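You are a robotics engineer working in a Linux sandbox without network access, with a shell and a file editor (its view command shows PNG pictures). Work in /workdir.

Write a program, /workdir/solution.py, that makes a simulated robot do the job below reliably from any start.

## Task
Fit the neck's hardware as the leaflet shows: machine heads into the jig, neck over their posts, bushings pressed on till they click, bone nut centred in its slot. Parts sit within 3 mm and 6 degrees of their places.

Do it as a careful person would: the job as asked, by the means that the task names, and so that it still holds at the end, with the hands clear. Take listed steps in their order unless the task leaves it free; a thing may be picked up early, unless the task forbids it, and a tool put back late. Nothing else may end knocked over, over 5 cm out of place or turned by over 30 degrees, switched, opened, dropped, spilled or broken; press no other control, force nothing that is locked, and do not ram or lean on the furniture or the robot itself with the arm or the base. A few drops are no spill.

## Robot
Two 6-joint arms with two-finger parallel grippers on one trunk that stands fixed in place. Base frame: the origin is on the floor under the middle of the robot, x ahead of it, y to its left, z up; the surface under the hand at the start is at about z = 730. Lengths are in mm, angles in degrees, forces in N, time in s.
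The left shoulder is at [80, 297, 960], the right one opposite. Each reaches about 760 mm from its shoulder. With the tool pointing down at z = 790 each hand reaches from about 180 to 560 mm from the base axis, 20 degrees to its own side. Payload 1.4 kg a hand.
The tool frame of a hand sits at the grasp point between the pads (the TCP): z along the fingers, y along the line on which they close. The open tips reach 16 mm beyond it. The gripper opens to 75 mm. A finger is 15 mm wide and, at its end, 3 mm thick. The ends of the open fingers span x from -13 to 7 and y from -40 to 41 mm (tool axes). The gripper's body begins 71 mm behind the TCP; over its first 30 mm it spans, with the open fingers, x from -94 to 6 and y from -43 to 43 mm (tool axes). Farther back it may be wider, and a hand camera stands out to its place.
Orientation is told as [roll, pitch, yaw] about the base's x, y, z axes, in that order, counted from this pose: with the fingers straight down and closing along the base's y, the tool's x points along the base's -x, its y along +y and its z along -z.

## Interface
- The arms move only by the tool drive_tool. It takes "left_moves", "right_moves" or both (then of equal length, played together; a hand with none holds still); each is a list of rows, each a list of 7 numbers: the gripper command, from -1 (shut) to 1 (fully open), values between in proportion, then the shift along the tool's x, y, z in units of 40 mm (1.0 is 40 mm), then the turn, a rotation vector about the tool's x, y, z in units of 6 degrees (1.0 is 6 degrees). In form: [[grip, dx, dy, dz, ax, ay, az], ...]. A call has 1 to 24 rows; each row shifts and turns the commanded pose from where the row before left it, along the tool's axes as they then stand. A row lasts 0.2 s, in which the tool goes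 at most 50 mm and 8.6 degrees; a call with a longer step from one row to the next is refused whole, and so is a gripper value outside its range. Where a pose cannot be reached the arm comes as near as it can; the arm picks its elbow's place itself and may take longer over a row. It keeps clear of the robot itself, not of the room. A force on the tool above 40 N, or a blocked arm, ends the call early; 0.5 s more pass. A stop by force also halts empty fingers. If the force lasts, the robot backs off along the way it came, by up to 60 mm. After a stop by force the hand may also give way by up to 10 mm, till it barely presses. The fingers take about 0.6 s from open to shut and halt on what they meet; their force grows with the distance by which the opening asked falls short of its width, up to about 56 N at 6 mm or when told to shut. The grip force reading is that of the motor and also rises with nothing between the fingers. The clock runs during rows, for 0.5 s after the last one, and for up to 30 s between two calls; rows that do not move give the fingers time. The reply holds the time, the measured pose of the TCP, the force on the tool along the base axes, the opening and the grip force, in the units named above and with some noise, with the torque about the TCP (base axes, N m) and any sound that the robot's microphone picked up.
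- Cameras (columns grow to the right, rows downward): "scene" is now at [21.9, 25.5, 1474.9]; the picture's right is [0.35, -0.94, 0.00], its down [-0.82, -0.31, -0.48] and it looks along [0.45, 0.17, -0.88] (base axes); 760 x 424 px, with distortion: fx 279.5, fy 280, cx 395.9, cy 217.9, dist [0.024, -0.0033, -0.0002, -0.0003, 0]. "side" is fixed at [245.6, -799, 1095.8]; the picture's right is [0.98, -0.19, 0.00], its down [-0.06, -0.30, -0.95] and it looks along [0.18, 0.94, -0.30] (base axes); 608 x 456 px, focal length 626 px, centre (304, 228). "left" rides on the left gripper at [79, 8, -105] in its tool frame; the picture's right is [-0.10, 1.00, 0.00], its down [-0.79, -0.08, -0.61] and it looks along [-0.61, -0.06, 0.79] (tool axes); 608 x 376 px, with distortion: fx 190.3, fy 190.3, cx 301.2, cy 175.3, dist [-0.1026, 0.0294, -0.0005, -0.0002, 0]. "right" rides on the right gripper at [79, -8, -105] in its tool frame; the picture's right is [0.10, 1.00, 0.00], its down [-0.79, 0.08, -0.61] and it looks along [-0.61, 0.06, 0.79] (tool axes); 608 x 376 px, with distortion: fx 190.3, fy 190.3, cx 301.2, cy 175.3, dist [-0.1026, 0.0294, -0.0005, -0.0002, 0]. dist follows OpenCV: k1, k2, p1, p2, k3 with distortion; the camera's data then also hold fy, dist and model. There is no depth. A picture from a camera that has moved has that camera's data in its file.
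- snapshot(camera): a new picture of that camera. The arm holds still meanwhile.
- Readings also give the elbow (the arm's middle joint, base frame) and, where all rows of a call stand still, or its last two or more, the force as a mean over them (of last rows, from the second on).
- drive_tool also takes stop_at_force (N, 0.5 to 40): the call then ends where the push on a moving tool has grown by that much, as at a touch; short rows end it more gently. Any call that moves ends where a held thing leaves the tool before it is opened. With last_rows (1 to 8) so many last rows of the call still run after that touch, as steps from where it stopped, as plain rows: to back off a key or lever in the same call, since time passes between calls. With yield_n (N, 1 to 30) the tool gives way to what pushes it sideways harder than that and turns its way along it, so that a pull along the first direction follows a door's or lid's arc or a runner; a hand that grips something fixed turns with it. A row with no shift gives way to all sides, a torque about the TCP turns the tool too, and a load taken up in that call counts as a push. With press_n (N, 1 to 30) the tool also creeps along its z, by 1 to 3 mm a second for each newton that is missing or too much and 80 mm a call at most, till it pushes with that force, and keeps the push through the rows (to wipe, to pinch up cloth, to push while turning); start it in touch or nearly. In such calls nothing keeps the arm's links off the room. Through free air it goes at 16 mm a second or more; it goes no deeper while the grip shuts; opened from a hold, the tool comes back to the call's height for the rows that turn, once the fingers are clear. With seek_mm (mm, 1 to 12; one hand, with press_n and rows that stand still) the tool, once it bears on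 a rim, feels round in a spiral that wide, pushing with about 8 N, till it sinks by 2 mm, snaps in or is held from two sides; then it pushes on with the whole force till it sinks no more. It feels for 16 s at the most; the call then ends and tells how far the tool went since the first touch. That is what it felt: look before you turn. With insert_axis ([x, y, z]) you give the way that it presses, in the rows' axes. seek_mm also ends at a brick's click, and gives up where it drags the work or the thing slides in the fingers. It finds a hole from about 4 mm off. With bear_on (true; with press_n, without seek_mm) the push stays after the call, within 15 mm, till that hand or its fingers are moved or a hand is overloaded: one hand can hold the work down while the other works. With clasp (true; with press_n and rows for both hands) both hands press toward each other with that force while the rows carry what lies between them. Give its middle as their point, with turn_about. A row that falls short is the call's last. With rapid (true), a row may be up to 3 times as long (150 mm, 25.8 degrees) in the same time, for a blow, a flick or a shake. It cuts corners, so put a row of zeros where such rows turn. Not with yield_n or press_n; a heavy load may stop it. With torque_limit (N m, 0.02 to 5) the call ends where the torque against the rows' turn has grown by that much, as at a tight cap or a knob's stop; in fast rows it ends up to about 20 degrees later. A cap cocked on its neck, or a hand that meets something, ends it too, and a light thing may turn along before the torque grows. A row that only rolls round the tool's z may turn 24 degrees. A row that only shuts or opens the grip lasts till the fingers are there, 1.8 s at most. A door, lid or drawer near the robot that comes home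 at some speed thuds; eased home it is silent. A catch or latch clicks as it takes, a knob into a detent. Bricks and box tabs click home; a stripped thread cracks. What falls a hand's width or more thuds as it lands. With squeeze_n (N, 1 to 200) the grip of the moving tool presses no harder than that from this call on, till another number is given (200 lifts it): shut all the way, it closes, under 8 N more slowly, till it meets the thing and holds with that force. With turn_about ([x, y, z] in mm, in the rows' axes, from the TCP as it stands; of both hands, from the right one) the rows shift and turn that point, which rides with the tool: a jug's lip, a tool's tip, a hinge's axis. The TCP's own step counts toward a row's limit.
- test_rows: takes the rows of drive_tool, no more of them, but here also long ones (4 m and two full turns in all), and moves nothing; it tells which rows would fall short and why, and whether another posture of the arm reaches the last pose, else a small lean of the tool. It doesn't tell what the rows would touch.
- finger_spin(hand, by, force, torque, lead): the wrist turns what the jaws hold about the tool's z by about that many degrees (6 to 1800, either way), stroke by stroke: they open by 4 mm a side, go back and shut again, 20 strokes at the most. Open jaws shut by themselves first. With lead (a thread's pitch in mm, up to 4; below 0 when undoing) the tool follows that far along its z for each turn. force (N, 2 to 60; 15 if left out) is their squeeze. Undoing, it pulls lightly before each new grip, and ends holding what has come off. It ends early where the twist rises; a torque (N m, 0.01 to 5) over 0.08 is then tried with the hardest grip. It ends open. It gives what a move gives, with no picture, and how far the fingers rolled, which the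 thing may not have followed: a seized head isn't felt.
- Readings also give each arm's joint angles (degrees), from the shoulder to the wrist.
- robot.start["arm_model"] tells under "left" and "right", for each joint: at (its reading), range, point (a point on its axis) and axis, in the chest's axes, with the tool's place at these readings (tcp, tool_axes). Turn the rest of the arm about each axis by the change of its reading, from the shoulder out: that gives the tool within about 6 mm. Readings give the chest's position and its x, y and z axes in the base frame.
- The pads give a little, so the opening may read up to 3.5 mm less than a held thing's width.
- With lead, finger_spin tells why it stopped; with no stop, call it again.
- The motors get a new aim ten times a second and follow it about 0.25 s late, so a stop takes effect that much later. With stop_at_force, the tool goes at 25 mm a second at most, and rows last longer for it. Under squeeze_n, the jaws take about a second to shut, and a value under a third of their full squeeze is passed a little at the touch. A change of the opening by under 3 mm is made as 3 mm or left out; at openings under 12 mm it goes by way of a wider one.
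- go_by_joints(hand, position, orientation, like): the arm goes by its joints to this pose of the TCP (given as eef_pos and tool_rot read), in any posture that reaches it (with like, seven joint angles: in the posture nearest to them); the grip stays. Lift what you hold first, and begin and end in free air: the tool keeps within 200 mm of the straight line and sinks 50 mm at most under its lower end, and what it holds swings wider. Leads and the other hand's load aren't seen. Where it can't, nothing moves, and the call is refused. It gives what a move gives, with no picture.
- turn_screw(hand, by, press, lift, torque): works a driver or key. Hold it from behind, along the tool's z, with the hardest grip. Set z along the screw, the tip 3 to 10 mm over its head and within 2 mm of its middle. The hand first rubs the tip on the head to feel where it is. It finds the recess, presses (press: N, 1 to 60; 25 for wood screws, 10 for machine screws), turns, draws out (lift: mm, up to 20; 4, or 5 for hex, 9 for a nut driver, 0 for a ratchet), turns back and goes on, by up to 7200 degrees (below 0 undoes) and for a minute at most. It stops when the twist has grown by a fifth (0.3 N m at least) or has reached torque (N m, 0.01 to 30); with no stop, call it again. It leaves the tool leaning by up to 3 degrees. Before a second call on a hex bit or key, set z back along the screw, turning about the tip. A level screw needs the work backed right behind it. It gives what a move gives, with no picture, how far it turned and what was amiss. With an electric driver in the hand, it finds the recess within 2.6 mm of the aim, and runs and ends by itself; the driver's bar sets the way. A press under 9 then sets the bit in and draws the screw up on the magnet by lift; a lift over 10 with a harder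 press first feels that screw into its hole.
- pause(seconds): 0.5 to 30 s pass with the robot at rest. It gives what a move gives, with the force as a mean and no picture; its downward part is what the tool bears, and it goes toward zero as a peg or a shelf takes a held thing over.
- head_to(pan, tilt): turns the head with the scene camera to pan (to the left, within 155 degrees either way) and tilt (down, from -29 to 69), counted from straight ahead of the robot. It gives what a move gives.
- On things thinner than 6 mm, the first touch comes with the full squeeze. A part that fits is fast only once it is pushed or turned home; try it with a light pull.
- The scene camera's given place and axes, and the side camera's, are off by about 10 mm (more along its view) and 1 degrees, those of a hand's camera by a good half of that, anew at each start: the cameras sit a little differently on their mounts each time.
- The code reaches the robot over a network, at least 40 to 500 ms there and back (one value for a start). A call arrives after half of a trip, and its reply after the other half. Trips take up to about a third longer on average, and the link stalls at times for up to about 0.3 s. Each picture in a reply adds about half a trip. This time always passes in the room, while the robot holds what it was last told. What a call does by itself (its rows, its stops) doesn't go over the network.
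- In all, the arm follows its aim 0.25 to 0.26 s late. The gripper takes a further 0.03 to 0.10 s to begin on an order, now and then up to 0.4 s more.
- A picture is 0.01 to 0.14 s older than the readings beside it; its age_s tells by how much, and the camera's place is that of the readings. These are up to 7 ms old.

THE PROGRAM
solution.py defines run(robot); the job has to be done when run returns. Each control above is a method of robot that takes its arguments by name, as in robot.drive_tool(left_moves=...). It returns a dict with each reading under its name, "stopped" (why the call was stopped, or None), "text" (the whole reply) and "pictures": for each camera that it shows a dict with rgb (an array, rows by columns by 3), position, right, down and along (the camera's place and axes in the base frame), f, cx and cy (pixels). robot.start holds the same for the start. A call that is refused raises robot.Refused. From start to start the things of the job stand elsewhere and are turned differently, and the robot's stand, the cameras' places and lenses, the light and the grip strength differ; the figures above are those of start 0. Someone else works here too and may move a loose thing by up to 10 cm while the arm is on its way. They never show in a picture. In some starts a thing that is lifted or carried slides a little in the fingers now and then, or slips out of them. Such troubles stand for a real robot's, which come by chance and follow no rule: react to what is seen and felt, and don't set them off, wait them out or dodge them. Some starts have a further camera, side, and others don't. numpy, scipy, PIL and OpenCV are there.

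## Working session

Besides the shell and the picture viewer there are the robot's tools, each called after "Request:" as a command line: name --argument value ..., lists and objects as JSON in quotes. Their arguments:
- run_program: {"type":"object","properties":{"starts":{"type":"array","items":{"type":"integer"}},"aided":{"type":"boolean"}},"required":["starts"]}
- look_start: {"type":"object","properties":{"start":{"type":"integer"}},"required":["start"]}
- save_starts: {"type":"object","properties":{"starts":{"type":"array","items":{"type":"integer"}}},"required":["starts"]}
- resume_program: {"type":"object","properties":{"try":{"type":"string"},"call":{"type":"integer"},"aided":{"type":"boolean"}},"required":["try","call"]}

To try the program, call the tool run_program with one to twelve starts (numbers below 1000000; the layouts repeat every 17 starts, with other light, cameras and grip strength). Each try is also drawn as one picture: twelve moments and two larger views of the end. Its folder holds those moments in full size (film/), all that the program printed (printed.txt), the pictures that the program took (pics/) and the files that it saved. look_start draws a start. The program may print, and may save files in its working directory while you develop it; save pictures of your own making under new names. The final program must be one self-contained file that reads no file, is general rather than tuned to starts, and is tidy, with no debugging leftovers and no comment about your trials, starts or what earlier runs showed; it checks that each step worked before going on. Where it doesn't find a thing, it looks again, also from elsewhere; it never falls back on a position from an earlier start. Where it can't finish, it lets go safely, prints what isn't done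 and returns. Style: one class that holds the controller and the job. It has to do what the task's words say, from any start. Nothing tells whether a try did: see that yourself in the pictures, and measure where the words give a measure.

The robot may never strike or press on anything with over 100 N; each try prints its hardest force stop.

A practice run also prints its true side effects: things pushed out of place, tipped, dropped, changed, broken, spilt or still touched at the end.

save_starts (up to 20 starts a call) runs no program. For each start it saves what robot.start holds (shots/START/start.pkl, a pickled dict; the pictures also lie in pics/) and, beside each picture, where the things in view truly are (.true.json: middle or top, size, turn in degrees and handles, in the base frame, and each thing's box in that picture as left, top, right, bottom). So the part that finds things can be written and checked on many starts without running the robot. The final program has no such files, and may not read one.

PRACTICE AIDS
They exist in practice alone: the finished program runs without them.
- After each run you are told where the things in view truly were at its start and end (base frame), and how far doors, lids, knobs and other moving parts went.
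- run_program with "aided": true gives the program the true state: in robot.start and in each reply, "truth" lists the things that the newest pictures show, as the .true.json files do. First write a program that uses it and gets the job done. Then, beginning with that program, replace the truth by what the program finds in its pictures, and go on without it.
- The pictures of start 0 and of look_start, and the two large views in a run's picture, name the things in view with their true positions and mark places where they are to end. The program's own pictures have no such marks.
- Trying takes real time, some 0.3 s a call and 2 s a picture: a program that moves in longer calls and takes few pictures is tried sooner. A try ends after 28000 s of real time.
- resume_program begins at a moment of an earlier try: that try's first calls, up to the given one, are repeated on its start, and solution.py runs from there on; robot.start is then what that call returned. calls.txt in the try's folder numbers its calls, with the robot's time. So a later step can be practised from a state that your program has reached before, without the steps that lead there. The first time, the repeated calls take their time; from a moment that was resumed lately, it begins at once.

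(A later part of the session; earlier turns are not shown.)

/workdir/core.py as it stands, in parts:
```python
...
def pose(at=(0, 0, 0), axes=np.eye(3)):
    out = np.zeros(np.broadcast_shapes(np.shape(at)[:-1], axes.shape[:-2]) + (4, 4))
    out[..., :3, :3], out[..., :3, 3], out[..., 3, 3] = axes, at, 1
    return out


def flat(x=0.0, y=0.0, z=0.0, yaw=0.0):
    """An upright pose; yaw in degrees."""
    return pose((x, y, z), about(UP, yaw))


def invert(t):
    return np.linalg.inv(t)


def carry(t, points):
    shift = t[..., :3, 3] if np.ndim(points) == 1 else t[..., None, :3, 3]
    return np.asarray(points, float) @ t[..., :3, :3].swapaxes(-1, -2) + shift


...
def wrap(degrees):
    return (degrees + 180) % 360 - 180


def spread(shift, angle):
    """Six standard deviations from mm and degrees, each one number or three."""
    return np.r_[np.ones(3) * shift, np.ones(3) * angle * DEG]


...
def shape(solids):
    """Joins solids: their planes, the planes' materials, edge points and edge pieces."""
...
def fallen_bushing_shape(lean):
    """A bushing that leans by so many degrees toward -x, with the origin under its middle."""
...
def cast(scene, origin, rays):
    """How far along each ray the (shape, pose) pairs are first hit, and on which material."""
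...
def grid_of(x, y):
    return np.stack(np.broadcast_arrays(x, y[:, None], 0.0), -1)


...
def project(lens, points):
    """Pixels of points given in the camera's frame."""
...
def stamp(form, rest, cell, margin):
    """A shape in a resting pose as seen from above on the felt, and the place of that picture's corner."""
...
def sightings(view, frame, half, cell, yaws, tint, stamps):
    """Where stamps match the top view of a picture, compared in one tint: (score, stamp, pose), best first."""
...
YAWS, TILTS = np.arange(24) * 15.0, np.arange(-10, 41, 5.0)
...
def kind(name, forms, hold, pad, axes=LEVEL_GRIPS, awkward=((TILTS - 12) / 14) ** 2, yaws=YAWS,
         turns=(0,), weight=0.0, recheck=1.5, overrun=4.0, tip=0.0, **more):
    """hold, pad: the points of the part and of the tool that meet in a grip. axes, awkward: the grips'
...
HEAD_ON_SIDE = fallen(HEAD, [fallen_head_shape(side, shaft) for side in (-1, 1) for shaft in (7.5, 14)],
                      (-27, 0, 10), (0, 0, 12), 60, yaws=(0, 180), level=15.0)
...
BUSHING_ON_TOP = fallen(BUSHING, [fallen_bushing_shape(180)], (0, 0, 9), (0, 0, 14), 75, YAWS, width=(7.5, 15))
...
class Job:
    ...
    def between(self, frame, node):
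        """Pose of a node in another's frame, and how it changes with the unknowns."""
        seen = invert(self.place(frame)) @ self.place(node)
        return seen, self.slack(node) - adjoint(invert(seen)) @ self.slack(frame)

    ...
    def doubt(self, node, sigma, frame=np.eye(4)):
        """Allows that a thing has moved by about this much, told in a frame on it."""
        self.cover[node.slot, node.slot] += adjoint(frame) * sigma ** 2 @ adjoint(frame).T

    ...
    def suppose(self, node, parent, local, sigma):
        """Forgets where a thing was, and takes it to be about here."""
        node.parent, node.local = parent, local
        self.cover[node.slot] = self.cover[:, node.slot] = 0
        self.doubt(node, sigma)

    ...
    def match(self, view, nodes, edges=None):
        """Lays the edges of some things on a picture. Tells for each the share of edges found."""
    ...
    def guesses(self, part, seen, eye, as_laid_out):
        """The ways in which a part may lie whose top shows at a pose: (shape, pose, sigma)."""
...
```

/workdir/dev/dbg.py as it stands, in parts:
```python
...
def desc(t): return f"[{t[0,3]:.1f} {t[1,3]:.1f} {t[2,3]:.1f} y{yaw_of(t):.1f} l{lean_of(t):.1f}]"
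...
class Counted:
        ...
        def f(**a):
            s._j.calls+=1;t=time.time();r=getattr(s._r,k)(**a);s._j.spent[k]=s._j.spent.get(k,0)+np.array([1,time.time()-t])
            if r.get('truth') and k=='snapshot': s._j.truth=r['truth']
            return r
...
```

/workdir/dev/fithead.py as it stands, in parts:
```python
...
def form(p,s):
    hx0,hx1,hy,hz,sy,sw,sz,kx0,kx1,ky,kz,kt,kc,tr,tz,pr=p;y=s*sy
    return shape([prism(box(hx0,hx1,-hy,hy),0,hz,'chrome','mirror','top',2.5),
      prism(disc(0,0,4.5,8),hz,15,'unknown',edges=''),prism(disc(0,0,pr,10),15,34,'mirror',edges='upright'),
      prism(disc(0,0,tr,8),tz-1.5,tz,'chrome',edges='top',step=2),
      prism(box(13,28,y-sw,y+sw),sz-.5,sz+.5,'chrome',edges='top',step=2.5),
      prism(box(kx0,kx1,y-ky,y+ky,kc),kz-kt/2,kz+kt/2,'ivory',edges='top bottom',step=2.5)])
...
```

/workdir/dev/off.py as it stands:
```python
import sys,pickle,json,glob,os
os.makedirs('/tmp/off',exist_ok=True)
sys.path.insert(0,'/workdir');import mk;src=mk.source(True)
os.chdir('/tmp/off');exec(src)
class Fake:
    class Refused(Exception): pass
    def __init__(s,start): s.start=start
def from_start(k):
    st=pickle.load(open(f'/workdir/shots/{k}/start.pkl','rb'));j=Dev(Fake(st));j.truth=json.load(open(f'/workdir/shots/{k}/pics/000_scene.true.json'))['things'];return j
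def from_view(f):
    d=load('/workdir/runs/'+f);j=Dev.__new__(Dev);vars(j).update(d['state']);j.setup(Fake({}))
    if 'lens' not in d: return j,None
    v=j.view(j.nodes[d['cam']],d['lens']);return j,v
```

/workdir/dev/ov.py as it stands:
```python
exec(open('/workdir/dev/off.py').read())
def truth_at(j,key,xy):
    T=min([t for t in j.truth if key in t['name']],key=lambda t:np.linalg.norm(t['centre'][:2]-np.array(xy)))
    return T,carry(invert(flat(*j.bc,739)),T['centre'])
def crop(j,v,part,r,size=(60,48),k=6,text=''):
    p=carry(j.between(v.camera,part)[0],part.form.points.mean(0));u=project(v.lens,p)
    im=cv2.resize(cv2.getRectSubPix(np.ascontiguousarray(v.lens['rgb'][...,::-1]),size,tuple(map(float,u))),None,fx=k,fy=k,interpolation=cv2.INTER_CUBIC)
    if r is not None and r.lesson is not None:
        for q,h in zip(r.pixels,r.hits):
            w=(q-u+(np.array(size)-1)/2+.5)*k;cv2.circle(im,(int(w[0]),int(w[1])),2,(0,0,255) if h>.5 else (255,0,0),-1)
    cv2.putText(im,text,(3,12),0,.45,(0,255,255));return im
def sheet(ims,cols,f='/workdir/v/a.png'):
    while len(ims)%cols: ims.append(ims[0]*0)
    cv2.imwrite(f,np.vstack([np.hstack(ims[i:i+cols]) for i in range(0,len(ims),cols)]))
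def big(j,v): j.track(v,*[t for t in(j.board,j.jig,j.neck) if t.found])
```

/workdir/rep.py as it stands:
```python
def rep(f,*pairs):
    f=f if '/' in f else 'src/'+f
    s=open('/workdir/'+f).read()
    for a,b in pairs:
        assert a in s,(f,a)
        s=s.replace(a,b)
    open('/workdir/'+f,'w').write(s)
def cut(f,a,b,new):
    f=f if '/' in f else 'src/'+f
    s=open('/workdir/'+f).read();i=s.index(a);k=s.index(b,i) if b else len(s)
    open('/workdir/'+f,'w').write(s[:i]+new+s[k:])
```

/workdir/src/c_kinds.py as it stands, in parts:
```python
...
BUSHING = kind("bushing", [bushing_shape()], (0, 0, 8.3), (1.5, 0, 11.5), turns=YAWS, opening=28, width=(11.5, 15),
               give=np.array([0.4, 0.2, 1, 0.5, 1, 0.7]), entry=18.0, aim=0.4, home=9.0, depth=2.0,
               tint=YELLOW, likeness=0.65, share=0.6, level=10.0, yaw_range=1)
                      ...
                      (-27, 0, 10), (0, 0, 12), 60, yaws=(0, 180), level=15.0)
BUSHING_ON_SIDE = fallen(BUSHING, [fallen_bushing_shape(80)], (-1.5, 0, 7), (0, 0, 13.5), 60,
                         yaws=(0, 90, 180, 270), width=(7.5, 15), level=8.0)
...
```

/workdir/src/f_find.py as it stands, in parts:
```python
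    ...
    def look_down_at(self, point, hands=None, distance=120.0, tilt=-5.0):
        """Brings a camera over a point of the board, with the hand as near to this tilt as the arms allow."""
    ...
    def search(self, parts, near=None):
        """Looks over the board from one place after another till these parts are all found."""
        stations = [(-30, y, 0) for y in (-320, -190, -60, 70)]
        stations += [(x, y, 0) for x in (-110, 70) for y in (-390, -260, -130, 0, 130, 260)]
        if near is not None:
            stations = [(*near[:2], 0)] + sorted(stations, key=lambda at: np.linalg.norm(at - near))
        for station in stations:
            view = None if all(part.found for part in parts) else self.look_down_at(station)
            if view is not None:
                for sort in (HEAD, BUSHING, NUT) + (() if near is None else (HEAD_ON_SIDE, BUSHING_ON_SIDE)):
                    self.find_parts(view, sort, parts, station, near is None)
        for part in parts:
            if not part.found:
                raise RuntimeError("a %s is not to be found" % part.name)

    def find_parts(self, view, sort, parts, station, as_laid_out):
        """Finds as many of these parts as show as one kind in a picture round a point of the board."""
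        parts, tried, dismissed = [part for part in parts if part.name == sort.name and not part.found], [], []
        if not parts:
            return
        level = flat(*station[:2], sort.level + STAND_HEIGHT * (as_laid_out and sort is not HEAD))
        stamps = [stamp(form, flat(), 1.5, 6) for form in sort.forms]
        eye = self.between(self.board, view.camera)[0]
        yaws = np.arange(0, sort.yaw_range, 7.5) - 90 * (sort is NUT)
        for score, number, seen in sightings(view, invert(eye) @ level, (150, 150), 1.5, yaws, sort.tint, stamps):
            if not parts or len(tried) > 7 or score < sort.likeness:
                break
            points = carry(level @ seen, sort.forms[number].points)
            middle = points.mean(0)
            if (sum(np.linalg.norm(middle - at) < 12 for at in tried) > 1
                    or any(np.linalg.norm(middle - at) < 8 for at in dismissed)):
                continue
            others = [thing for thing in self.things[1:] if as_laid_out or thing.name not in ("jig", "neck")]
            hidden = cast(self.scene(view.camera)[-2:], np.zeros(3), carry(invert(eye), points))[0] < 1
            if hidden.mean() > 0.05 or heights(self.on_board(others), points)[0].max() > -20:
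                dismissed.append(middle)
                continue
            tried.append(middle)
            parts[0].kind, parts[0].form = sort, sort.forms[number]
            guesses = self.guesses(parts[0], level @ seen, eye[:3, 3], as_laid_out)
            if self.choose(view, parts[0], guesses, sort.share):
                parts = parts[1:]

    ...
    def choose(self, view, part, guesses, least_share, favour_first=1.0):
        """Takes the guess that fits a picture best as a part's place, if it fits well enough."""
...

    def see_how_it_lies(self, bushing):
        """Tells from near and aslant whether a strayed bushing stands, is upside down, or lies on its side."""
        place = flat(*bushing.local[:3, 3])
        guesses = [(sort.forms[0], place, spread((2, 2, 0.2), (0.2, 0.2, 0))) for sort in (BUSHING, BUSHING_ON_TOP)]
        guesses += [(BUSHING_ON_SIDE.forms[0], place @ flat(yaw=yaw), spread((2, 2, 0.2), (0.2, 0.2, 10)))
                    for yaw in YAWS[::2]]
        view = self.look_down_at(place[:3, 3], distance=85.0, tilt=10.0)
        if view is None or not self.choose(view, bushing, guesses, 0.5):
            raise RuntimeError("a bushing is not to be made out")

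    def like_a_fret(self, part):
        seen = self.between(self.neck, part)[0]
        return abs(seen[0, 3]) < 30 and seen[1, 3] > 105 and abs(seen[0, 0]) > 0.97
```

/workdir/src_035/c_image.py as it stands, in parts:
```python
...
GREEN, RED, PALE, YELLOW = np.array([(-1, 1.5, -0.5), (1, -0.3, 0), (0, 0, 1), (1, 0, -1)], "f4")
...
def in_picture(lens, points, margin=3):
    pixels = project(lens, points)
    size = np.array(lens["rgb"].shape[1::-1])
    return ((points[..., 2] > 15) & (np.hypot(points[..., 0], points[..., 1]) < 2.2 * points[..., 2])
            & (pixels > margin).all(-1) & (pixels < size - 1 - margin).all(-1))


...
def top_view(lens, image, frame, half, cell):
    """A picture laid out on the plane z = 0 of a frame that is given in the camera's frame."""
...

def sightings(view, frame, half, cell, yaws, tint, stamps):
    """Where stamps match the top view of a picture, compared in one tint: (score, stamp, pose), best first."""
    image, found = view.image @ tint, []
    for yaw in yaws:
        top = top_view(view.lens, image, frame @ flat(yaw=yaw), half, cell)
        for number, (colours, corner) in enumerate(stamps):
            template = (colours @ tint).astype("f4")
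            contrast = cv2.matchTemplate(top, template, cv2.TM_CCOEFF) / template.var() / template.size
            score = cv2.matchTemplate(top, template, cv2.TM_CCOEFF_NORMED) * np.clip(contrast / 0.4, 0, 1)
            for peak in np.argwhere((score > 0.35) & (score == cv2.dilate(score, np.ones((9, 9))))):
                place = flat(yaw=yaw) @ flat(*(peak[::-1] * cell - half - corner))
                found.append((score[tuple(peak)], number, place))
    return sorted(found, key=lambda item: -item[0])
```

```bash
cd /workdir && python - <<'E'
from rep import *
rep('src/c_kinds.py',('fallen_bushing_shape(80)','fallen_bushing_shape(67)'))
E
grep -nE "DROPPED bush|LANDED bush|GAVE UP|not found" runs/035_start{6,10}/log.txt | cut -c1-200; grep -n "^VIEW" runs/035_start6/log.txt | tail -22 | cut -c1-120;  grep -n "^VIEW" runs/035_start10/log.txt | tail -10 | cut -c1-120
cat > /tmp/s.py <<'E'
exec(open('/workdir/dev/ov.py').read())
for n in (68,69,86,87,77,78):
    j,v=from_view(f'042_start101/im/{n:03d}.pkl');big(j,v)
    T,c=truth_at(j,'bushing',{68:(402,214),69:(402,214),86:(395,-98),87:(395,-98),77:(396,80),78:(396,80)}[n])
    print(n,c)
    for sort in(BUSHING,BUSHING_ON_SIDE):
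        level=flat(*c[:2],sort.level);eye=j.between(j.board,v.camera)[0]
        S=sightings(v,invert(eye)@level,(150,150),1.5,np.arange(0,sort.yaw_range,7.5),sort.tint,[stamp(f,flat(),1.5,6) for f in sort.forms])
        near=[s for s in S if np.linalg.norm(s[2][:2,3])<8][:3]
        b=[x for x in j.bushings if not x.found][0]
        for s in near:
            b.kind,b.form=sort,sort.forms[0]
            g=j.guesses(b,level@s[2],eye[:3,3],False)[0]
            j.suppose(b,j.board,g[1],np.zeros(6));j.doubt(b,g[2],pose(b.form.points.mean(0)));r=j.match(v,[b])
            print('   ',sort is BUSHING,'%.2f'%s[0],desc(s[2]),r.share.round(2),r.length.round())
E
python /tmp/s.py
```

```text
runs/035_start6/log.txt:669:DROPPED bush17 row 11 [94.9 -213.7 80.9 y-26.4 l0.4]
runs/035_start6/log.txt:679:LANDED bush17 view 84 err [-22.2  66.5  46.9] true bras [561.0, -180.0, 778.0] y64.0 l0
runs/035_start6/log.txt:713:GAVE UP  in find_lost
runs/035_start6/log.txt:726:    if s.stations>7 and any(not p.found for p in s.parts): raise KeyError('not found in 7 stations')
runs/035_start6/log.txt:728:KeyError: 'not found in 7 stations'
runs/035_start10/log.txt:680:DROPPED bush18 row 9 [69.5 -170.5 82.4 y-17.1 l0.5]
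runs/035_start10/log.txt:690:LANDED bush18 view 84 err [ 39.5 -74.3  82.6] true bras [474.0, 54.0, 744.0] y82.0 l0
runs/035_start10/log.txt:827:DROPPED bush16 row 4 [-8.9 -6.0 80.8 y-3.1 l0.6]
runs/035_start10/log.txt:837:LANDED bush16 view 102 err [ 33.  -27.9  72.7] true bras [402.0, 172.0, 752.0] y90.0 l0
runs/035_start10/log.txt:881:GAVE UP  in find_lost
runs/035_start10/log.txt:894:    if s.stations>7 and any(not p.found for p in s.parts): raise KeyError('not found in 7 stations')
runs/035_start10/log.txt:896:KeyError: 'not found in 7 stations'
568:VIEW 70 right t=458.9 call=234 cpu=94 [500.6 -173.5 911.5 y15 t11]
576:VIEW 71 left t=469.9 call=239 cpu=95 [539.9 108.9 810.1 y-91 t7]
579:VIEW 72 right t=469.9 call=240 cpu=96 [500.8 -173.5 911.7 y15 t11]
587:VIEW 73 right t=484.6 call=245 cpu=97 [443.0 85.6 821.1 y45 t20]
592:VIEW 74 right t=488.3 call=247 cpu=98 [447.6 90.2 784.8 y45 t22]
600:VIEW 75 right t=498.6 call=253 cpu=99 [448.1 90.0 786.7 y45 t22]
609:VIEW 76 right t=506.2 call=257 cpu=99 [443.4 85.7 787.0 y45 t20]
614:VIEW 77 right t=513.9 call=260 cpu=100 [560.2 -176.7 835.5 y15 t20]
621:VIEW 78 right t=517.6 call=262 cpu=102 [559.9 -175.5 816.1 y17 t21]
635:VIEW 79 right t=529.1 call=268 cpu=103 [562.6 -175.0 838.1 y15 t21]
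639:VIEW 80 right t=532.5 call=270 cpu=104 [565.5 -174.3 815.9 y15 t22]
650:VIEW 81 right t=549.3 call=277 cpu=106 [399.6 86.2 823.0 y45 t20]
655:VIEW 82 right t=552.3 call=279 cpu=107 [403.6 91.9 787.6 y45 t22]
664:VIEW 83 right t=563.0 call=285 cpu=108 [400.1 85.4 787.5 y45 t20]
677:VIEW 84 right t=576.6 call=293 cpu=109 [511.5 -123.6 856.2 y30 t15]
681:VIEW 85 right t=580.3 call=296 cpu=110 [493.3 -161.1 857.9 y15 t10]
684:VIEW 86 right t=584.3 call=299 cpu=111 [485.3 -39.7 855.8 y30 t15]
691:VIEW 87 right t=590.4 call=303 cpu=113 [412.2 -86.6 859.6 y30 t-0]
696:VIEW 88 right t=594.5 call=306 cpu=114 [422.9 -213.3 858.4 y15 t-5]
699:VIEW 89 right t=598.7 call=309 cpu=115 [504.1 -286.4 859.7 y-0 t5]
705:VIEW 90 left t=610.5 call=314 cpu=117 [405.7 52.9 859.7 y-45 t5]
711:VIEW 91 right t=621.1 call=318 cpu=119 [343.0 -150.6 859.7 y30 t-5]
813:VIEW 100 left t=810.0 call=396 cpu=138 [454.4 152.2 786.0 y-16 t18]
822:VIEW 101 left t=821.2 call=402 cpu=139 [447.7 154.3 789.9 y-16 t15]
835:VIEW 102 left t=836.2 call=411 cpu=141 [436.5 128.4 860.2 y-30 t-0]
845:VIEW 103 left t=840.4 call=414 cpu=143 [414.4 73.2 860.1 y-30 t0]
852:VIEW 104 left t=845.4 call=417 cpu=144 [427.8 200.7 858.8 y-15 t-5]
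859:VIEW 105 left t=851.3 call=421 cpu=146 [495.5 136.3 859.6 y-15 t10]
866:VIEW 106 left t=857.6 call=425 cpu=147 [345.5 130.9 859.8 y-30 t-5]
871:VIEW 107 left t=863.5 call=429 cpu=149 [477.1 23.3 852.3 y-30 t20]
874:VIEW 108 left t=869.9 call=433 cpu=150 [497.8 261.4 858.8 y0 t10]
879:VIEW 109 left t=876.9 call=437 cpu=151 [333.9 6.7 860.7 y-45 t-0]
68 [-92. 164.   6.]
    True 0.84 [-0.6 1.0 0.0 y0.0 l0.0] [0.25] [39.]
    False 0.95 [-0.8 0.5 0.0 y60.0 l0.0] [0.41] [33.]
    False 0.95 [-0.9 0.4 0.0 y67.5 l0.0] [0.45] [33.]
    False 0.94 [-0.7 0.6 0.0 y52.5 l0.0] [0.46] [34.]
69 [-92. 164.   6.]
    True 0.89 [-2.1 2.5 0.0 y0.0 l0.0] [0.28] [42.]
    False 0.96 [-1.0 1.1 0.0 y-67.5 l0.0] [0.26] [39.]
    False 0.96 [-1.2 1.0 0.0 y-60.0 l0.0] [0.26] [39.]
    False 0.95 [-0.9 1.3 0.0 y-75.0 l0.0] [0.26] [39.]
86 [ -99. -148.    6.]
    True 0.85 [-0.6 -0.5 0.0 y0.0 l0.0] [0.38] [35.]
    False 0.94 [0.2 -0.5 0.0 y22.5 l0.0] [0.41] [33.]
    False 0.93 [0.2 -0.5 0.0 y15.0 l0.0] [0.34] [32.]
    False 0.93 [0.3 -0.4 0.0 y30.0 l0.0] [0.39] [33.]
87 [ -99. -148.    6.]
    True 0.84 [-2.1 -0.5 0.0 y0.0 l0.0] [0.26] [38.]
    False 0.94 [-0.5 0.0 0.0 y-97.5 l0.0] [0.91] [20.]
    False 0.93 [-0.5 0.1 0.0 y-105.0 l0.0] [0.92] [15.]
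    False 0.93 [-0.6 -0.7 0.0 y142.5 l0.0] [0.49] [17.]
77 [-98.  30.   5.]
    True 0.98 [-0.6 -0.5 0.0 y0.0 l0.0] [1.] [36.]
    False 0.93 [0.6 -1.7 0.0 y142.5 l0.0] [0.53] [14.]
    False 0.93 [0.3 -1.7 0.0 y135.0 l0.0] [0.56] [14.]
    False 0.93 [0.5 -1.7 0.0 y-105.0 l0.0] [0.5] [33.]
78 [-98.  30.   5.]
    True 0.95 [-0.6 -0.5 0.0 y0.0 l0.0] [1.] [41.]
    False 0.92 [-0.8 -0.6 0.0 y127.5 l0.0] [0.39] [24.]
    False 0.92 [-0.7 -0.7 0.0 y135.0 l0.0] [0.49] [17.]
    False 0.91 [-0.6 -0.7 0.0 y142.5 l0.0] [0.37] [20.]
```

```bash
cd /workdir && python - <<'E'
from rep import *
rep('src/c_image.py',('''def sightings(''','''def outline_fits(view, frame, shapes):
    """Lays (shape, pose) pairs on a brass spot on the felt round a frame's origin: each one's misfit and shift."""
    cell, play, fits = 0.4, 6.0, []
    brass = view.image @ YELLOW / (view.image.sum(2) + 20)
    top = top_view(view.lens, brass, frame, (14 + play,) * 2, cell)
    top = np.clip((top - np.median(top)) / 0.27, 0, 1)
    rays = carry(frame, grid_of(*[np.arange(-14, 14, cell)] * 2))
    for form, place in shapes:
        depth = cast([(form, frame @ place)], np.zeros(3), rays.reshape(-1, 3))[0].reshape(rays.shape[:2])
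        outline = cv2.GaussianBlur(np.isfinite(depth).astype("f4"), (0, 0), 0.8 / cell)
        misfit, _, at, _ = cv2.minMaxLoc(cv2.matchTemplate(top, outline, cv2.TM_SQDIFF) / outline.sum())
        fits.append((misfit, flat(*(np.array(at) * cell - play))))
    return zip(*fits)


def sightings('''))
rep('src/f_find.py',('(HEAD_ON_SIDE, BUSHING_ON_SIDE))','(HEAD_ON_SIDE,))'),
('''            if self.choose(view, parts[0], guesses, sort.share):
''','''            if (sort is BUSHING and not as_laid_out and self.lies_on_its_side(view, parts[0], middle)
                    or self.choose(view, parts[0], guesses, sort.share)):
'''))
cut('src/f_find.py','    def see_how_it_lies','    def like_a_fret','''    def lies_on_its_side(self, view, bushing, point):
        """Tells by its outline whether a bushing lies on its side near a point of the felt, and takes its place."""
        middle = flat(*point[:2], 5)
        shapes = [(sort.forms[0], flat(z=-5, yaw=yaw))
                  for sort, yaws in ((BUSHING, [0]), (BUSHING_ON_TOP, [0]), (BUSHING_ON_SIDE, YAWS)) for yaw in yaws]
        misfits, shifts = outline_fits(view, self.between(view.camera, self.board)[0] @ middle, shapes)
        best = int(np.argmin(misfits))
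        bushing.found = misfits[best] < min(0.1, 0.7 * min(misfits[:2]))
        if bushing.found:
            bushing.kind, bushing.form = BUSHING_ON_SIDE, shapes[best][0]
            self.suppose(bushing, self.board, middle @ shifts[best] @ shapes[best][1], spread((1, 1, 0.2), (1, 1, 5)))
        return bushing.found

    def see_how_it_lies(self, bushing):
        """Tells from near whether a strayed bushing lies on its side, stands, or is upside down."""
        point = bushing.local[:3, 3]
        guesses = [(sort.forms[0], flat(*point), spread((2, 2, 0.2), (0.2, 0.2, 0)))
                   for sort in (BUSHING, BUSHING_ON_TOP)]
        view = self.look_down_at(point, distance=85.0, tilt=-10.0 if bushing.kind.tip else 10.0)
        if view and not (self.lies_on_its_side(view, bushing, point) or self.choose(view, bushing, guesses, 0.5)):
            raise RuntimeError("a bushing is not to be made out")

''')
E
cat > /tmp/s.py <<'E'
exec(open('/workdir/dev/ov.py').read())
_of=outline_fits
def outline_fits(*a):
    m,s=_of(*a);m=np.array(m);b=m[2:].argmin();far=np.abs(wrap(YAWS-YAWS[b]))>45
    print('  up %.3f top %.3f side %.3f yaw %d alt %.3f'%(m[0],m[1],m[2+b],YAWS[b],m[2:][far].min()),end=' ');return m,s
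def test(f,all=False):
    j,v=from_view(f);big(j,v)
    for T in j.truth:
        if 'bushing' not in T['name'] or T['centre'][2]>770: continue
        if not all and T['centre'][2]>750: continue
        c=carry(invert(flat(*j.bc,739)),T['centre']);seen=carry(j.between(v.camera,j.board)[0],c)
        if not in_picture(v.lens,seen,15): continue
        b=j.bushings[0];keep=b.local,b.found,b.kind,b.form,b.parent
        print(f[:-4].replace('/im',''),T['centre'],'l%3d'%T['tilt'],'d%3d'%np.linalg.norm(seen),end='')
        r=j.lies_on_its_side(v,b,c+[1,-1,0])
        if r:
            m=j.match(v,[b]);print('SIDE',(carry(b.local,b.form.corners.mean(0))-c).round(1),m.share.round(2),m.length.round())
        else: print()
        b.local,b.found,b.kind,b.form,b.parent=keep
for n in [*range(68,73),*range(77,82),*range(86,91)]: test(f'042_start101/im/{n:03d}.pkl')
for n in range(84,92): test(f'035_start6/im/{n:03d}.pkl')
for n in range(102,110): test(f'035_start10/im/{n:03d}.pkl')
for n in range(91,96): test(f'035_start5/im/{n:03d}.pkl')
E
time python /tmp/s.py
```

```text
042_start101/068 [402.0, 214.0, 745.0] l 67 d224  up 0.083 top 0.066 side 0.025 yaw 180 alt 0.050 SIDE [-0.3  0.6  0.5] [0.76] [20.]
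042_start101/069 [402.0, 214.0, 745.0] l 67 d194  up 0.092 top 0.091 side 0.048 yaw 180 alt 0.059 SIDE [-0.7  1.   0.5] [0.83] [23.]
042_start101/070 [402.0, 214.0, 745.0] l 67 d169  up 0.062 top 0.073 side 0.038 yaw 180 alt 0.042 SIDE [-0.3  1.   0.5] [0.7] [22.]
042_start101/071 [402.0, 214.0, 745.0] l 67 d170  up 0.051 top 0.077 side 0.033 yaw 180 alt 0.055 SIDE [-0.7  1.   0.5] [0.64] [31.]
042_start101/072 [402.0, 214.0, 745.0] l 67 d148  up 0.044 top 0.064 side 0.014 yaw 180 alt 0.029 SIDE [-0.3  1.   0.5] [0.61] [35.]
042_start101/077 [396.0, 80.0, 744.0] l  0 d226  up 0.085 top 0.126 side 0.091 yaw 300 alt 0.095 
042_start101/077 [402.0, 214.0, 745.0] l 67 d241  up 0.125 top 0.105 side 0.038 yaw 180 alt 0.067 SIDE [-0.3  0.2  0.5] [0.61] [14.]
042_start101/078 [396.0, 80.0, 744.0] l  0 d192  up 0.021 top 0.043 side 0.020 yaw 300 alt 0.022 
042_start101/078 [402.0, 214.0, 745.0] l 67 d199  up 0.111 top 0.103 side 0.049 yaw 180 alt 0.076 SIDE [-0.7  0.2  0.5] [0.68] [34.]
042_start101/079 [396.0, 80.0, 744.0] l  0 d170  up 0.020 top 0.054 side 0.017 yaw 285 alt 0.020 
042_start101/079 [402.0, 214.0, 745.0] l 67 d181  up 0.112 top 0.098 side 0.051 yaw 180 alt 0.073 SIDE [-0.7 -0.2  0.5] [0.63] [46.]
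042_start101/080 [396.0, 80.0, 744.0] l  0 d171  up 0.025 top 0.085 side 0.022 yaw 0 alt 0.024 
042_start101/080 [402.0, 214.0, 745.0] l 67 d171  up 0.096 top 0.124 side 0.064 yaw 180 alt 0.080 SIDE [-0.7  0.2  0.5] [0.54] [79.]
042_start101/081 [396.0, 80.0, 744.0] l  0 d151  up 0.018 top 0.097 side 0.021 yaw 0 alt 0.024 
042_start101/081 [402.0, 214.0, 745.0] l 67 d157  up 0.120 top 0.135 side 0.072 yaw 180 alt 0.083 SIDE [-0.7  0.2  0.5] [0.43] [108.]
042_start101/086 [395.0, -98.0, 745.0] l 67 d239  up 0.073 top 0.054 side 0.026 yaw 270 alt 0.037 SIDE [0.6 0.5 0.5] [0.77] [18.]
042_start101/086 [396.0, 80.0, 744.0] l  0 d325  up 0.036 top 0.051 side 0.031 yaw 105 alt 0.032 
042_start101/086 [402.0, 214.0, 745.0] l 67 d429  up 0.175 top 0.162 side 0.105 yaw 180 alt 0.113 
042_start101/087 [395.0, -98.0, 745.0] l 67 d208  up 0.129 top 0.103 side 0.023 yaw 255 alt 0.060 SIDE [-0.3  0.1  0.5] [0.92] [15.]
042_start101/087 [396.0, 80.0, 744.0] l  0 d314  up 0.051 top 0.081 side 0.049 yaw 30 alt 0.052 
042_start101/087 [402.0, 214.0, 745.0] l 67 d427  up 0.140 top 0.112 side 0.070 yaw 180 alt 0.074 SIDE [-0.7  1.   0.5] [0.75] [9.]
042_start101/088 [395.0, -98.0, 745.0] l 67 d185  up 0.101 top 0.065 side 0.039 yaw 255 alt 0.052 SIDE [ 0.1 -0.3  0.5] [0.73] [16.]
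042_start101/088 [396.0, 80.0, 744.0] l  0 d297  up 0.108 top 0.139 side 0.093 yaw 345 alt 0.093 
042_start101/088 [402.0, 214.0, 745.0] l 67 d414  up 0.110 top 0.085 side 0.066 yaw 345 alt 0.071 
042_start101/089 [395.0, -98.0, 745.0] l 67 d185  up 0.102 top 0.048 side 0.023 yaw 255 alt 0.043 SIDE [0.1 0.5 0.5] [0.82] [24.]
042_start101/089 [396.0, 80.0, 744.0] l  0 d308  up 0.076 top 0.137 side 0.065 yaw 255 alt 0.067 
042_start101/089 [402.0, 214.0, 745.0] l 67 d428  up 0.100 top 0.099 side 0.079 yaw 330 alt 0.084 
042_start101/090 [395.0, -98.0, 745.0] l 67 d165  up 0.090 top 0.029 side 0.023 yaw 255 alt 0.039 
042_start101/090 [396.0, 80.0, 744.0] l  0 d291  up 0.179 top 0.237 side 0.146 yaw 165 alt 0.149 
042_start101/090 [402.0, 214.0, 745.0] l 67 d412  up 0.081 top 0.086 side 0.065 yaw 345 alt 0.069 
035_start6/084 [498.0, -51.0, 746.0] l 90 d245  up 0.343 top 0.317 side 0.223 yaw 300 alt 0.228 
035_start6/085 [498.0, -51.0, 746.0] l 90 d267  up 0.354 top 0.331 side 0.252 yaw 180 alt 0.261 
035_start6/086 [498.0, -51.0, 746.0] l 90 d220  up 0.185 top 0.191 side 0.169 yaw 330 alt 0.171 
035_start6/087 [498.0, -51.0, 746.0] l 90 d278  up 0.225 top 0.230 side 0.172 yaw 180 alt 0.204 
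035_start6/088 [498.0, -51.0, 746.0] l 90 d327  up 0.716 top 0.715 side 0.692 yaw 90 alt 0.704 
035_start6/089 [498.0, -51.0, 746.0] l 90 d337  up 0.463 top 0.403 side 0.309 yaw 180 alt 0.309 
035_start6/090 [498.0, -51.0, 746.0] l 90 d309  up 0.286 top 0.277 side 0.209 yaw 180 alt 0.239 
035_start6/091 [498.0, -51.0, 746.0] l 90 d341  up 0.314 top 0.319 side 0.262 yaw 180 alt 0.279 
035_start10/102 [498.0, 175.0, 745.0] l 77 d249  up 0.191 top 0.215 side 0.179 yaw 180 alt 0.184 
035_start10/103 [498.0, 175.0, 745.0] l 77 d263  up 0.224 top 0.251 side 0.189 yaw 180 alt 0.198 
035_start10/104 [498.0, 175.0, 745.0] l 77 d266  up 0.198 top 0.221 side 0.165 yaw 180 alt 0.184 
035_start10/105 [498.0, 175.0, 745.0] l 77 d220  up 0.192 top 0.236 side 0.184 yaw 300 alt 0.185 
035_start10/106 [498.0, 175.0, 745.0] l 77 d303  up 0.761 top 0.770 side 0.720 yaw 240 alt 0.721 
035_start10/108 [498.0, 175.0, 745.0] l 77 d247  up 0.211 top 0.200 side 0.154 yaw 165 alt 0.163 
035_start10/109 [498.0, 175.0, 745.0] l 77 d317  up 0.292 top 0.298 side 0.250 yaw 165 alt 0.253 
035_start5/091 [490.0, -45.0, 744.0] l180 d251  up 0.048 top 0.079 side 0.044 yaw 75 alt 0.056 
035_start5/092 [490.0, -45.0, 744.0] l180 d180  up 0.072 top 0.166 side 0.066 yaw 75 alt 0.073 
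035_start5/093 [490.0, -45.0, 744.0] l180 d239  up 0.031 top 0.105 side 0.043 yaw 75 alt 0.044 
035_start5/094 [490.0, -45.0, 744.0] l180 d183  up 0.058 top 0.156 side 0.060 yaw 30 alt 0.070 
035_start5/095 [490.0, -45.0, 744.0] l180 d150  up 0.122 top 0.230 side 0.081 yaw 75 alt 0.102 SIDE [-2.9 -0.9  1.5] [0.5] [16.]
real	0m51.464s
user	1m18.126s
sys	0m1.862s
```

```bash
cd /workdir && cat > /tmp/s.py <<'E'
exec(open('/workdir/dev/ov.py').read())
ims=[[],[]]
for f,xy in [('035_start6/im/084',(498,-51)),('035_start6/im/086',(498,-51)),('035_start10/im/105',(498,175)),('035_start5/im/091',(490,-45)),('035_start5/im/092',(490,-45)),('035_start5/im/095',(490,-45))]:
    j,v=from_view(f+'.pkl');big(j,v);T,c=truth_at(j,'bushing',xy)
    u=project(v.lens,carry(j.between(v.camera,j.board)[0],c))
    g=np.clip((v.image@YELLOW/(v.image.sum(2)+20)+0.1)*550,0,255).astype('u1')
    for i,im in enumerate((np.ascontiguousarray(v.lens['rgb'][...,::-1]),cv2.cvtColor(g,cv2.COLOR_GRAY2BGR))):
        ims[i].append(cv2.resize(cv2.getRectSubPix(im,(44,44),tuple(map(float,u))),None,fx=6,fy=6,interpolation=cv2.INTER_CUBIC))
sheet(ims[0]+ims[1],6)
E
python /tmp/s.py
```

```text
(no output)
```

View /workdir/v/a.png

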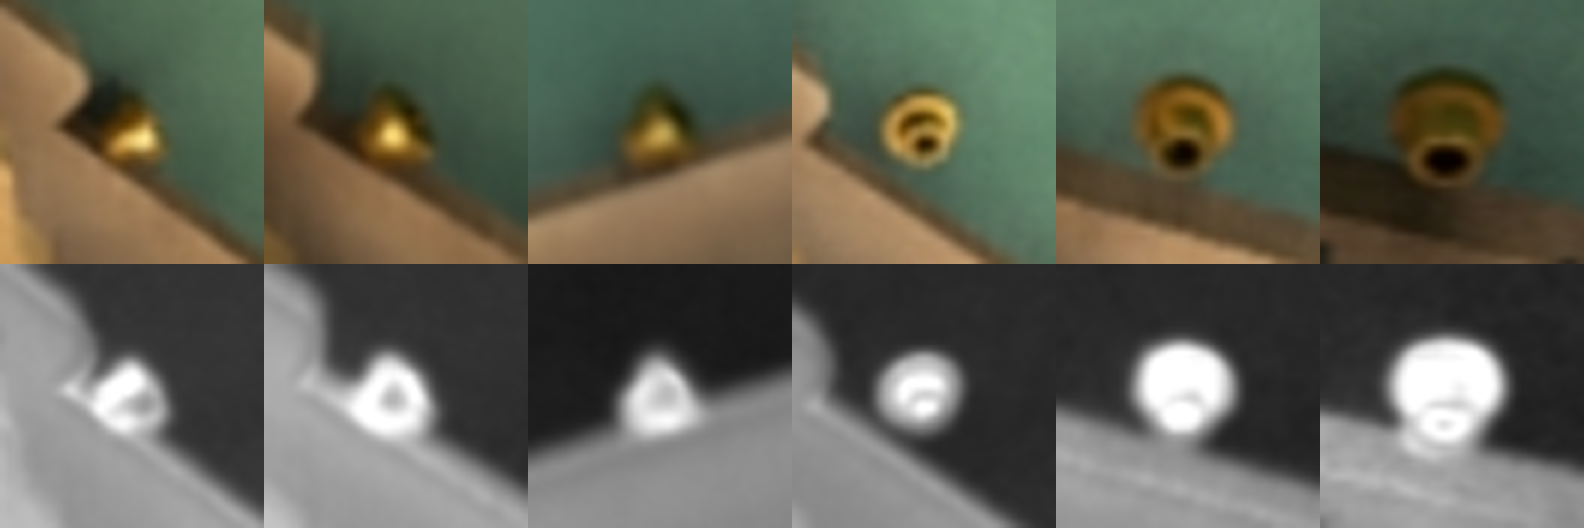

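```bash
cd /workdir && python - <<'E'
from rep import *
rep('src/c_image.py',('''    top = np.clip((top - np.median(top)) / 0.27, 0, 1)
''','''    felt, spot = np.percentile(top, (30, 95))
    top = np.clip((top - felt) / max(spot - felt, 0.2), 0, 1).astype("f4")
'''))
E
cat > dev/side.py <<'E'
exec(open('/workdir/dev/ov.py').read())
_of=outline_fits
def outline_fits(*a):
    m,s=_of(*a);m=np.array(m);b=m[2:].argmin();far=np.abs(wrap(YAWS-YAWS[b]))>45
    print('  up %.3f top %.3f side %.3f yaw %d alt %.3f'%(m[0],m[1],m[2+b],YAWS[b],m[2:][far].min()),end=' ');return m,s
def test(f,all=False):
    j,v=from_view(f);big(j,v)
    for T in j.truth:
        if 'bushing' not in T['name'] or T['centre'][2]>770: continue
        if not all and T['centre'][2]>750: continue
        c=carry(invert(flat(*j.bc,739)),T['centre']);seen=carry(j.between(v.camera,j.board)[0],c)
        if not in_picture(v.lens,seen,15) or np.linalg.norm(seen)>300: continue
        b=j.bushings[0];keep=b.local,b.found,b.kind,b.form,b.parent
        print(f[:-4].replace('/im',''),T['centre'],'l%3d'%T['tilt'],'d%3d'%np.linalg.norm(seen),end='')
        r=j.lies_on_its_side(v,b,c+[1,-1,0])
        if r:
            m=j.match(v,[b]);print('SIDE',(carry(b.local,b.form.corners.mean(0))-c).round(1),m.share.round(2),m.length.round())
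        else: print()
        b.local,b.found,b.kind,b.form,b.parent=keep
for n in [*range(68,73),*range(77,82),*range(86,91)]: test(f'042_start101/im/{n:03d}.pkl')
for n in range(91,96): test(f'035_start5/im/{n:03d}.pkl')
for f in ('035_start1/im/111','035_start1/im/131','035_start1/im/200','035_start12/im/088','035_start5/im/073'): test(f+'.pkl',True)
E
python dev/side.py
```

```text
042_start101/068 [402.0, 214.0, 745.0] l 67 d224  up 0.065 top 0.052 side 0.026 yaw 195 alt 0.037 SIDE [-0.3  0.5  0.5] [0.89] [16.]
042_start101/069 [402.0, 214.0, 745.0] l 67 d194  up 0.073 top 0.075 side 0.043 yaw 45 alt 0.048 SIDE [-0.3  1.7  0.5] [0.44] [38.]
042_start101/070 [402.0, 214.0, 745.0] l 67 d169  up 0.064 top 0.075 side 0.039 yaw 180 alt 0.044 SIDE [-0.3  1.   0.5] [0.7] [22.]
042_start101/071 [402.0, 214.0, 745.0] l 67 d170  up 0.067 top 0.087 side 0.050 yaw 180 alt 0.073 
042_start101/072 [402.0, 214.0, 745.0] l 67 d148  up 0.058 top 0.067 side 0.031 yaw 180 alt 0.046 SIDE [-0.3  1.   0.5] [0.61] [35.]
042_start101/077 [396.0, 80.0, 744.0] l  0 d226  up 0.057 top 0.088 side 0.064 yaw 300 alt 0.068 
042_start101/077 [402.0, 214.0, 745.0] l 67 d241  up 0.101 top 0.083 side 0.046 yaw 180 alt 0.054 SIDE [-0.3  0.2  0.5] [0.61] [14.]
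042_start101/078 [396.0, 80.0, 744.0] l  0 d192  up 0.016 top 0.027 side 0.016 yaw 300 alt 0.017 
042_start101/078 [402.0, 214.0, 745.0] l 67 d199  up 0.117 top 0.108 side 0.051 yaw 180 alt 0.080 SIDE [-0.7  0.2  0.5] [0.68] [34.]
042_start101/079 [396.0, 80.0, 744.0] l  0 d170  up 0.017 top 0.035 side 0.014 yaw 285 alt 0.015 
042_start101/079 [402.0, 214.0, 745.0] l 67 d181  up 0.130 top 0.114 side 0.057 yaw 180 alt 0.091 SIDE [-0.7 -0.2  0.5] [0.63] [46.]
042_start101/080 [396.0, 80.0, 744.0] l  0 d171  up 0.038 top 0.083 side 0.039 yaw 0 alt 0.041 
042_start101/080 [402.0, 214.0, 745.0] l 67 d171  up 0.122 top 0.143 side 0.089 yaw 180 alt 0.110 
042_start101/081 [396.0, 80.0, 744.0] l  0 d151  up 0.029 top 0.084 side 0.037 yaw 0 alt 0.040 
042_start101/081 [402.0, 214.0, 745.0] l 67 d157  up 0.146 top 0.152 side 0.098 yaw 180 alt 0.115 SIDE [-0.7  0.2  0.5] [0.43] [108.]
042_start101/086 [395.0, -98.0, 745.0] l 67 d239  up 0.071 top 0.053 side 0.027 yaw 270 alt 0.037 SIDE [0.6 0.5 0.5] [0.77] [18.]
042_start101/087 [395.0, -98.0, 745.0] l 67 d208  up 0.128 top 0.103 side 0.024 yaw 255 alt 0.060 SIDE [-0.3  0.1  0.5] [0.92] [15.]
042_start101/088 [395.0, -98.0, 745.0] l 67 d185  up 0.120 top 0.085 side 0.029 yaw 255 alt 0.063 SIDE [-0.3 -0.3  0.5] [0.73] [16.]
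042_start101/088 [396.0, 80.0, 744.0] l  0 d297  up 0.079 top 0.114 side 0.070 yaw 75 alt 0.075 
042_start101/089 [395.0, -98.0, 745.0] l 67 d185  up 0.122 top 0.071 side 0.038 yaw 270 alt 0.054 SIDE [0.2 0.5 0.5] [0.83] [24.]
042_start101/090 [395.0, -98.0, 745.0] l 67 d165  up 0.117 top 0.063 side 0.030 yaw 270 alt 0.053 SIDE [-0.2  0.5  0.5] [0.63] [26.]
042_start101/090 [396.0, 80.0, 744.0] l  0 d291  up 0.077 top 0.157 side 0.064 yaw 255 alt 0.068 
035_start5/091 [490.0, -45.0, 744.0] l180 d251  up 0.083 top 0.128 side 0.080 yaw 90 alt 0.094 
035_start5/092 [490.0, -45.0, 744.0] l180 d180  up 0.072 top 0.135 side 0.065 yaw 90 alt 0.070 
035_start5/093 [490.0, -45.0, 744.0] l180 d239  up 0.042 top 0.102 side 0.051 yaw 75 alt 0.054 
035_start5/094 [490.0, -45.0, 744.0] l180 d183  up 0.060 top 0.120 side 0.061 yaw 30 alt 0.065 
035_start5/095 [490.0, -45.0, 744.0] l180 d150  up 0.107 top 0.199 side 0.076 yaw 75 alt 0.088 
035_start1/111 [452.0, 172.0, 752.0] l  0 d264  up 0.091 top 0.137 side 0.095 yaw 75 alt 0.098 
035_start1/111 [452.0, 132.0, 752.0] l  0 d252  up 0.083 top 0.105 side 0.082 yaw 60 alt 0.085 
035_start1/111 [494.0, 172.0, 752.0] l  0 d286  up 0.077 top 0.185 side 0.084 yaw 0 alt 0.086 
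035_start1/111 [425.0, 65.0, 744.0] l  0 d241  up 0.075 top 0.103 side 0.072 yaw 0 alt 0.104 
035_start1/131 [452.0, 212.0, 752.0] l  0 d232  up 0.129 top 0.170 side 0.122 yaw 60 alt 0.137 
035_start1/131 [452.0, 172.0, 752.0] l  0 d227  up 0.151 top 0.197 side 0.156 yaw 330 alt 0.161 
035_start1/131 [494.0, 212.0, 752.0] l  0 d249  up 0.094 top 0.122 side 0.092 yaw 345 alt 0.095 
035_start1/131 [482.0, 164.0, 744.0] l  0 d246  up 0.202 top 0.262 side 0.197 yaw 30 alt 0.216 
035_start1/200 [405.0, 101.0, 744.0] l  0 d233  up 0.132 top 0.177 side 0.133 yaw 15 alt 0.163 
035_start12/088 [418.0, 227.0, 744.0] l  0 d239  up 0.128 top 0.171 side 0.133 yaw 45 alt 0.171 
035_start5/073 [448.0, 7.0, 744.0] l  0 d247  up 0.041 top 0.054 side 0.038 yaw 90 alt 0.041 
```

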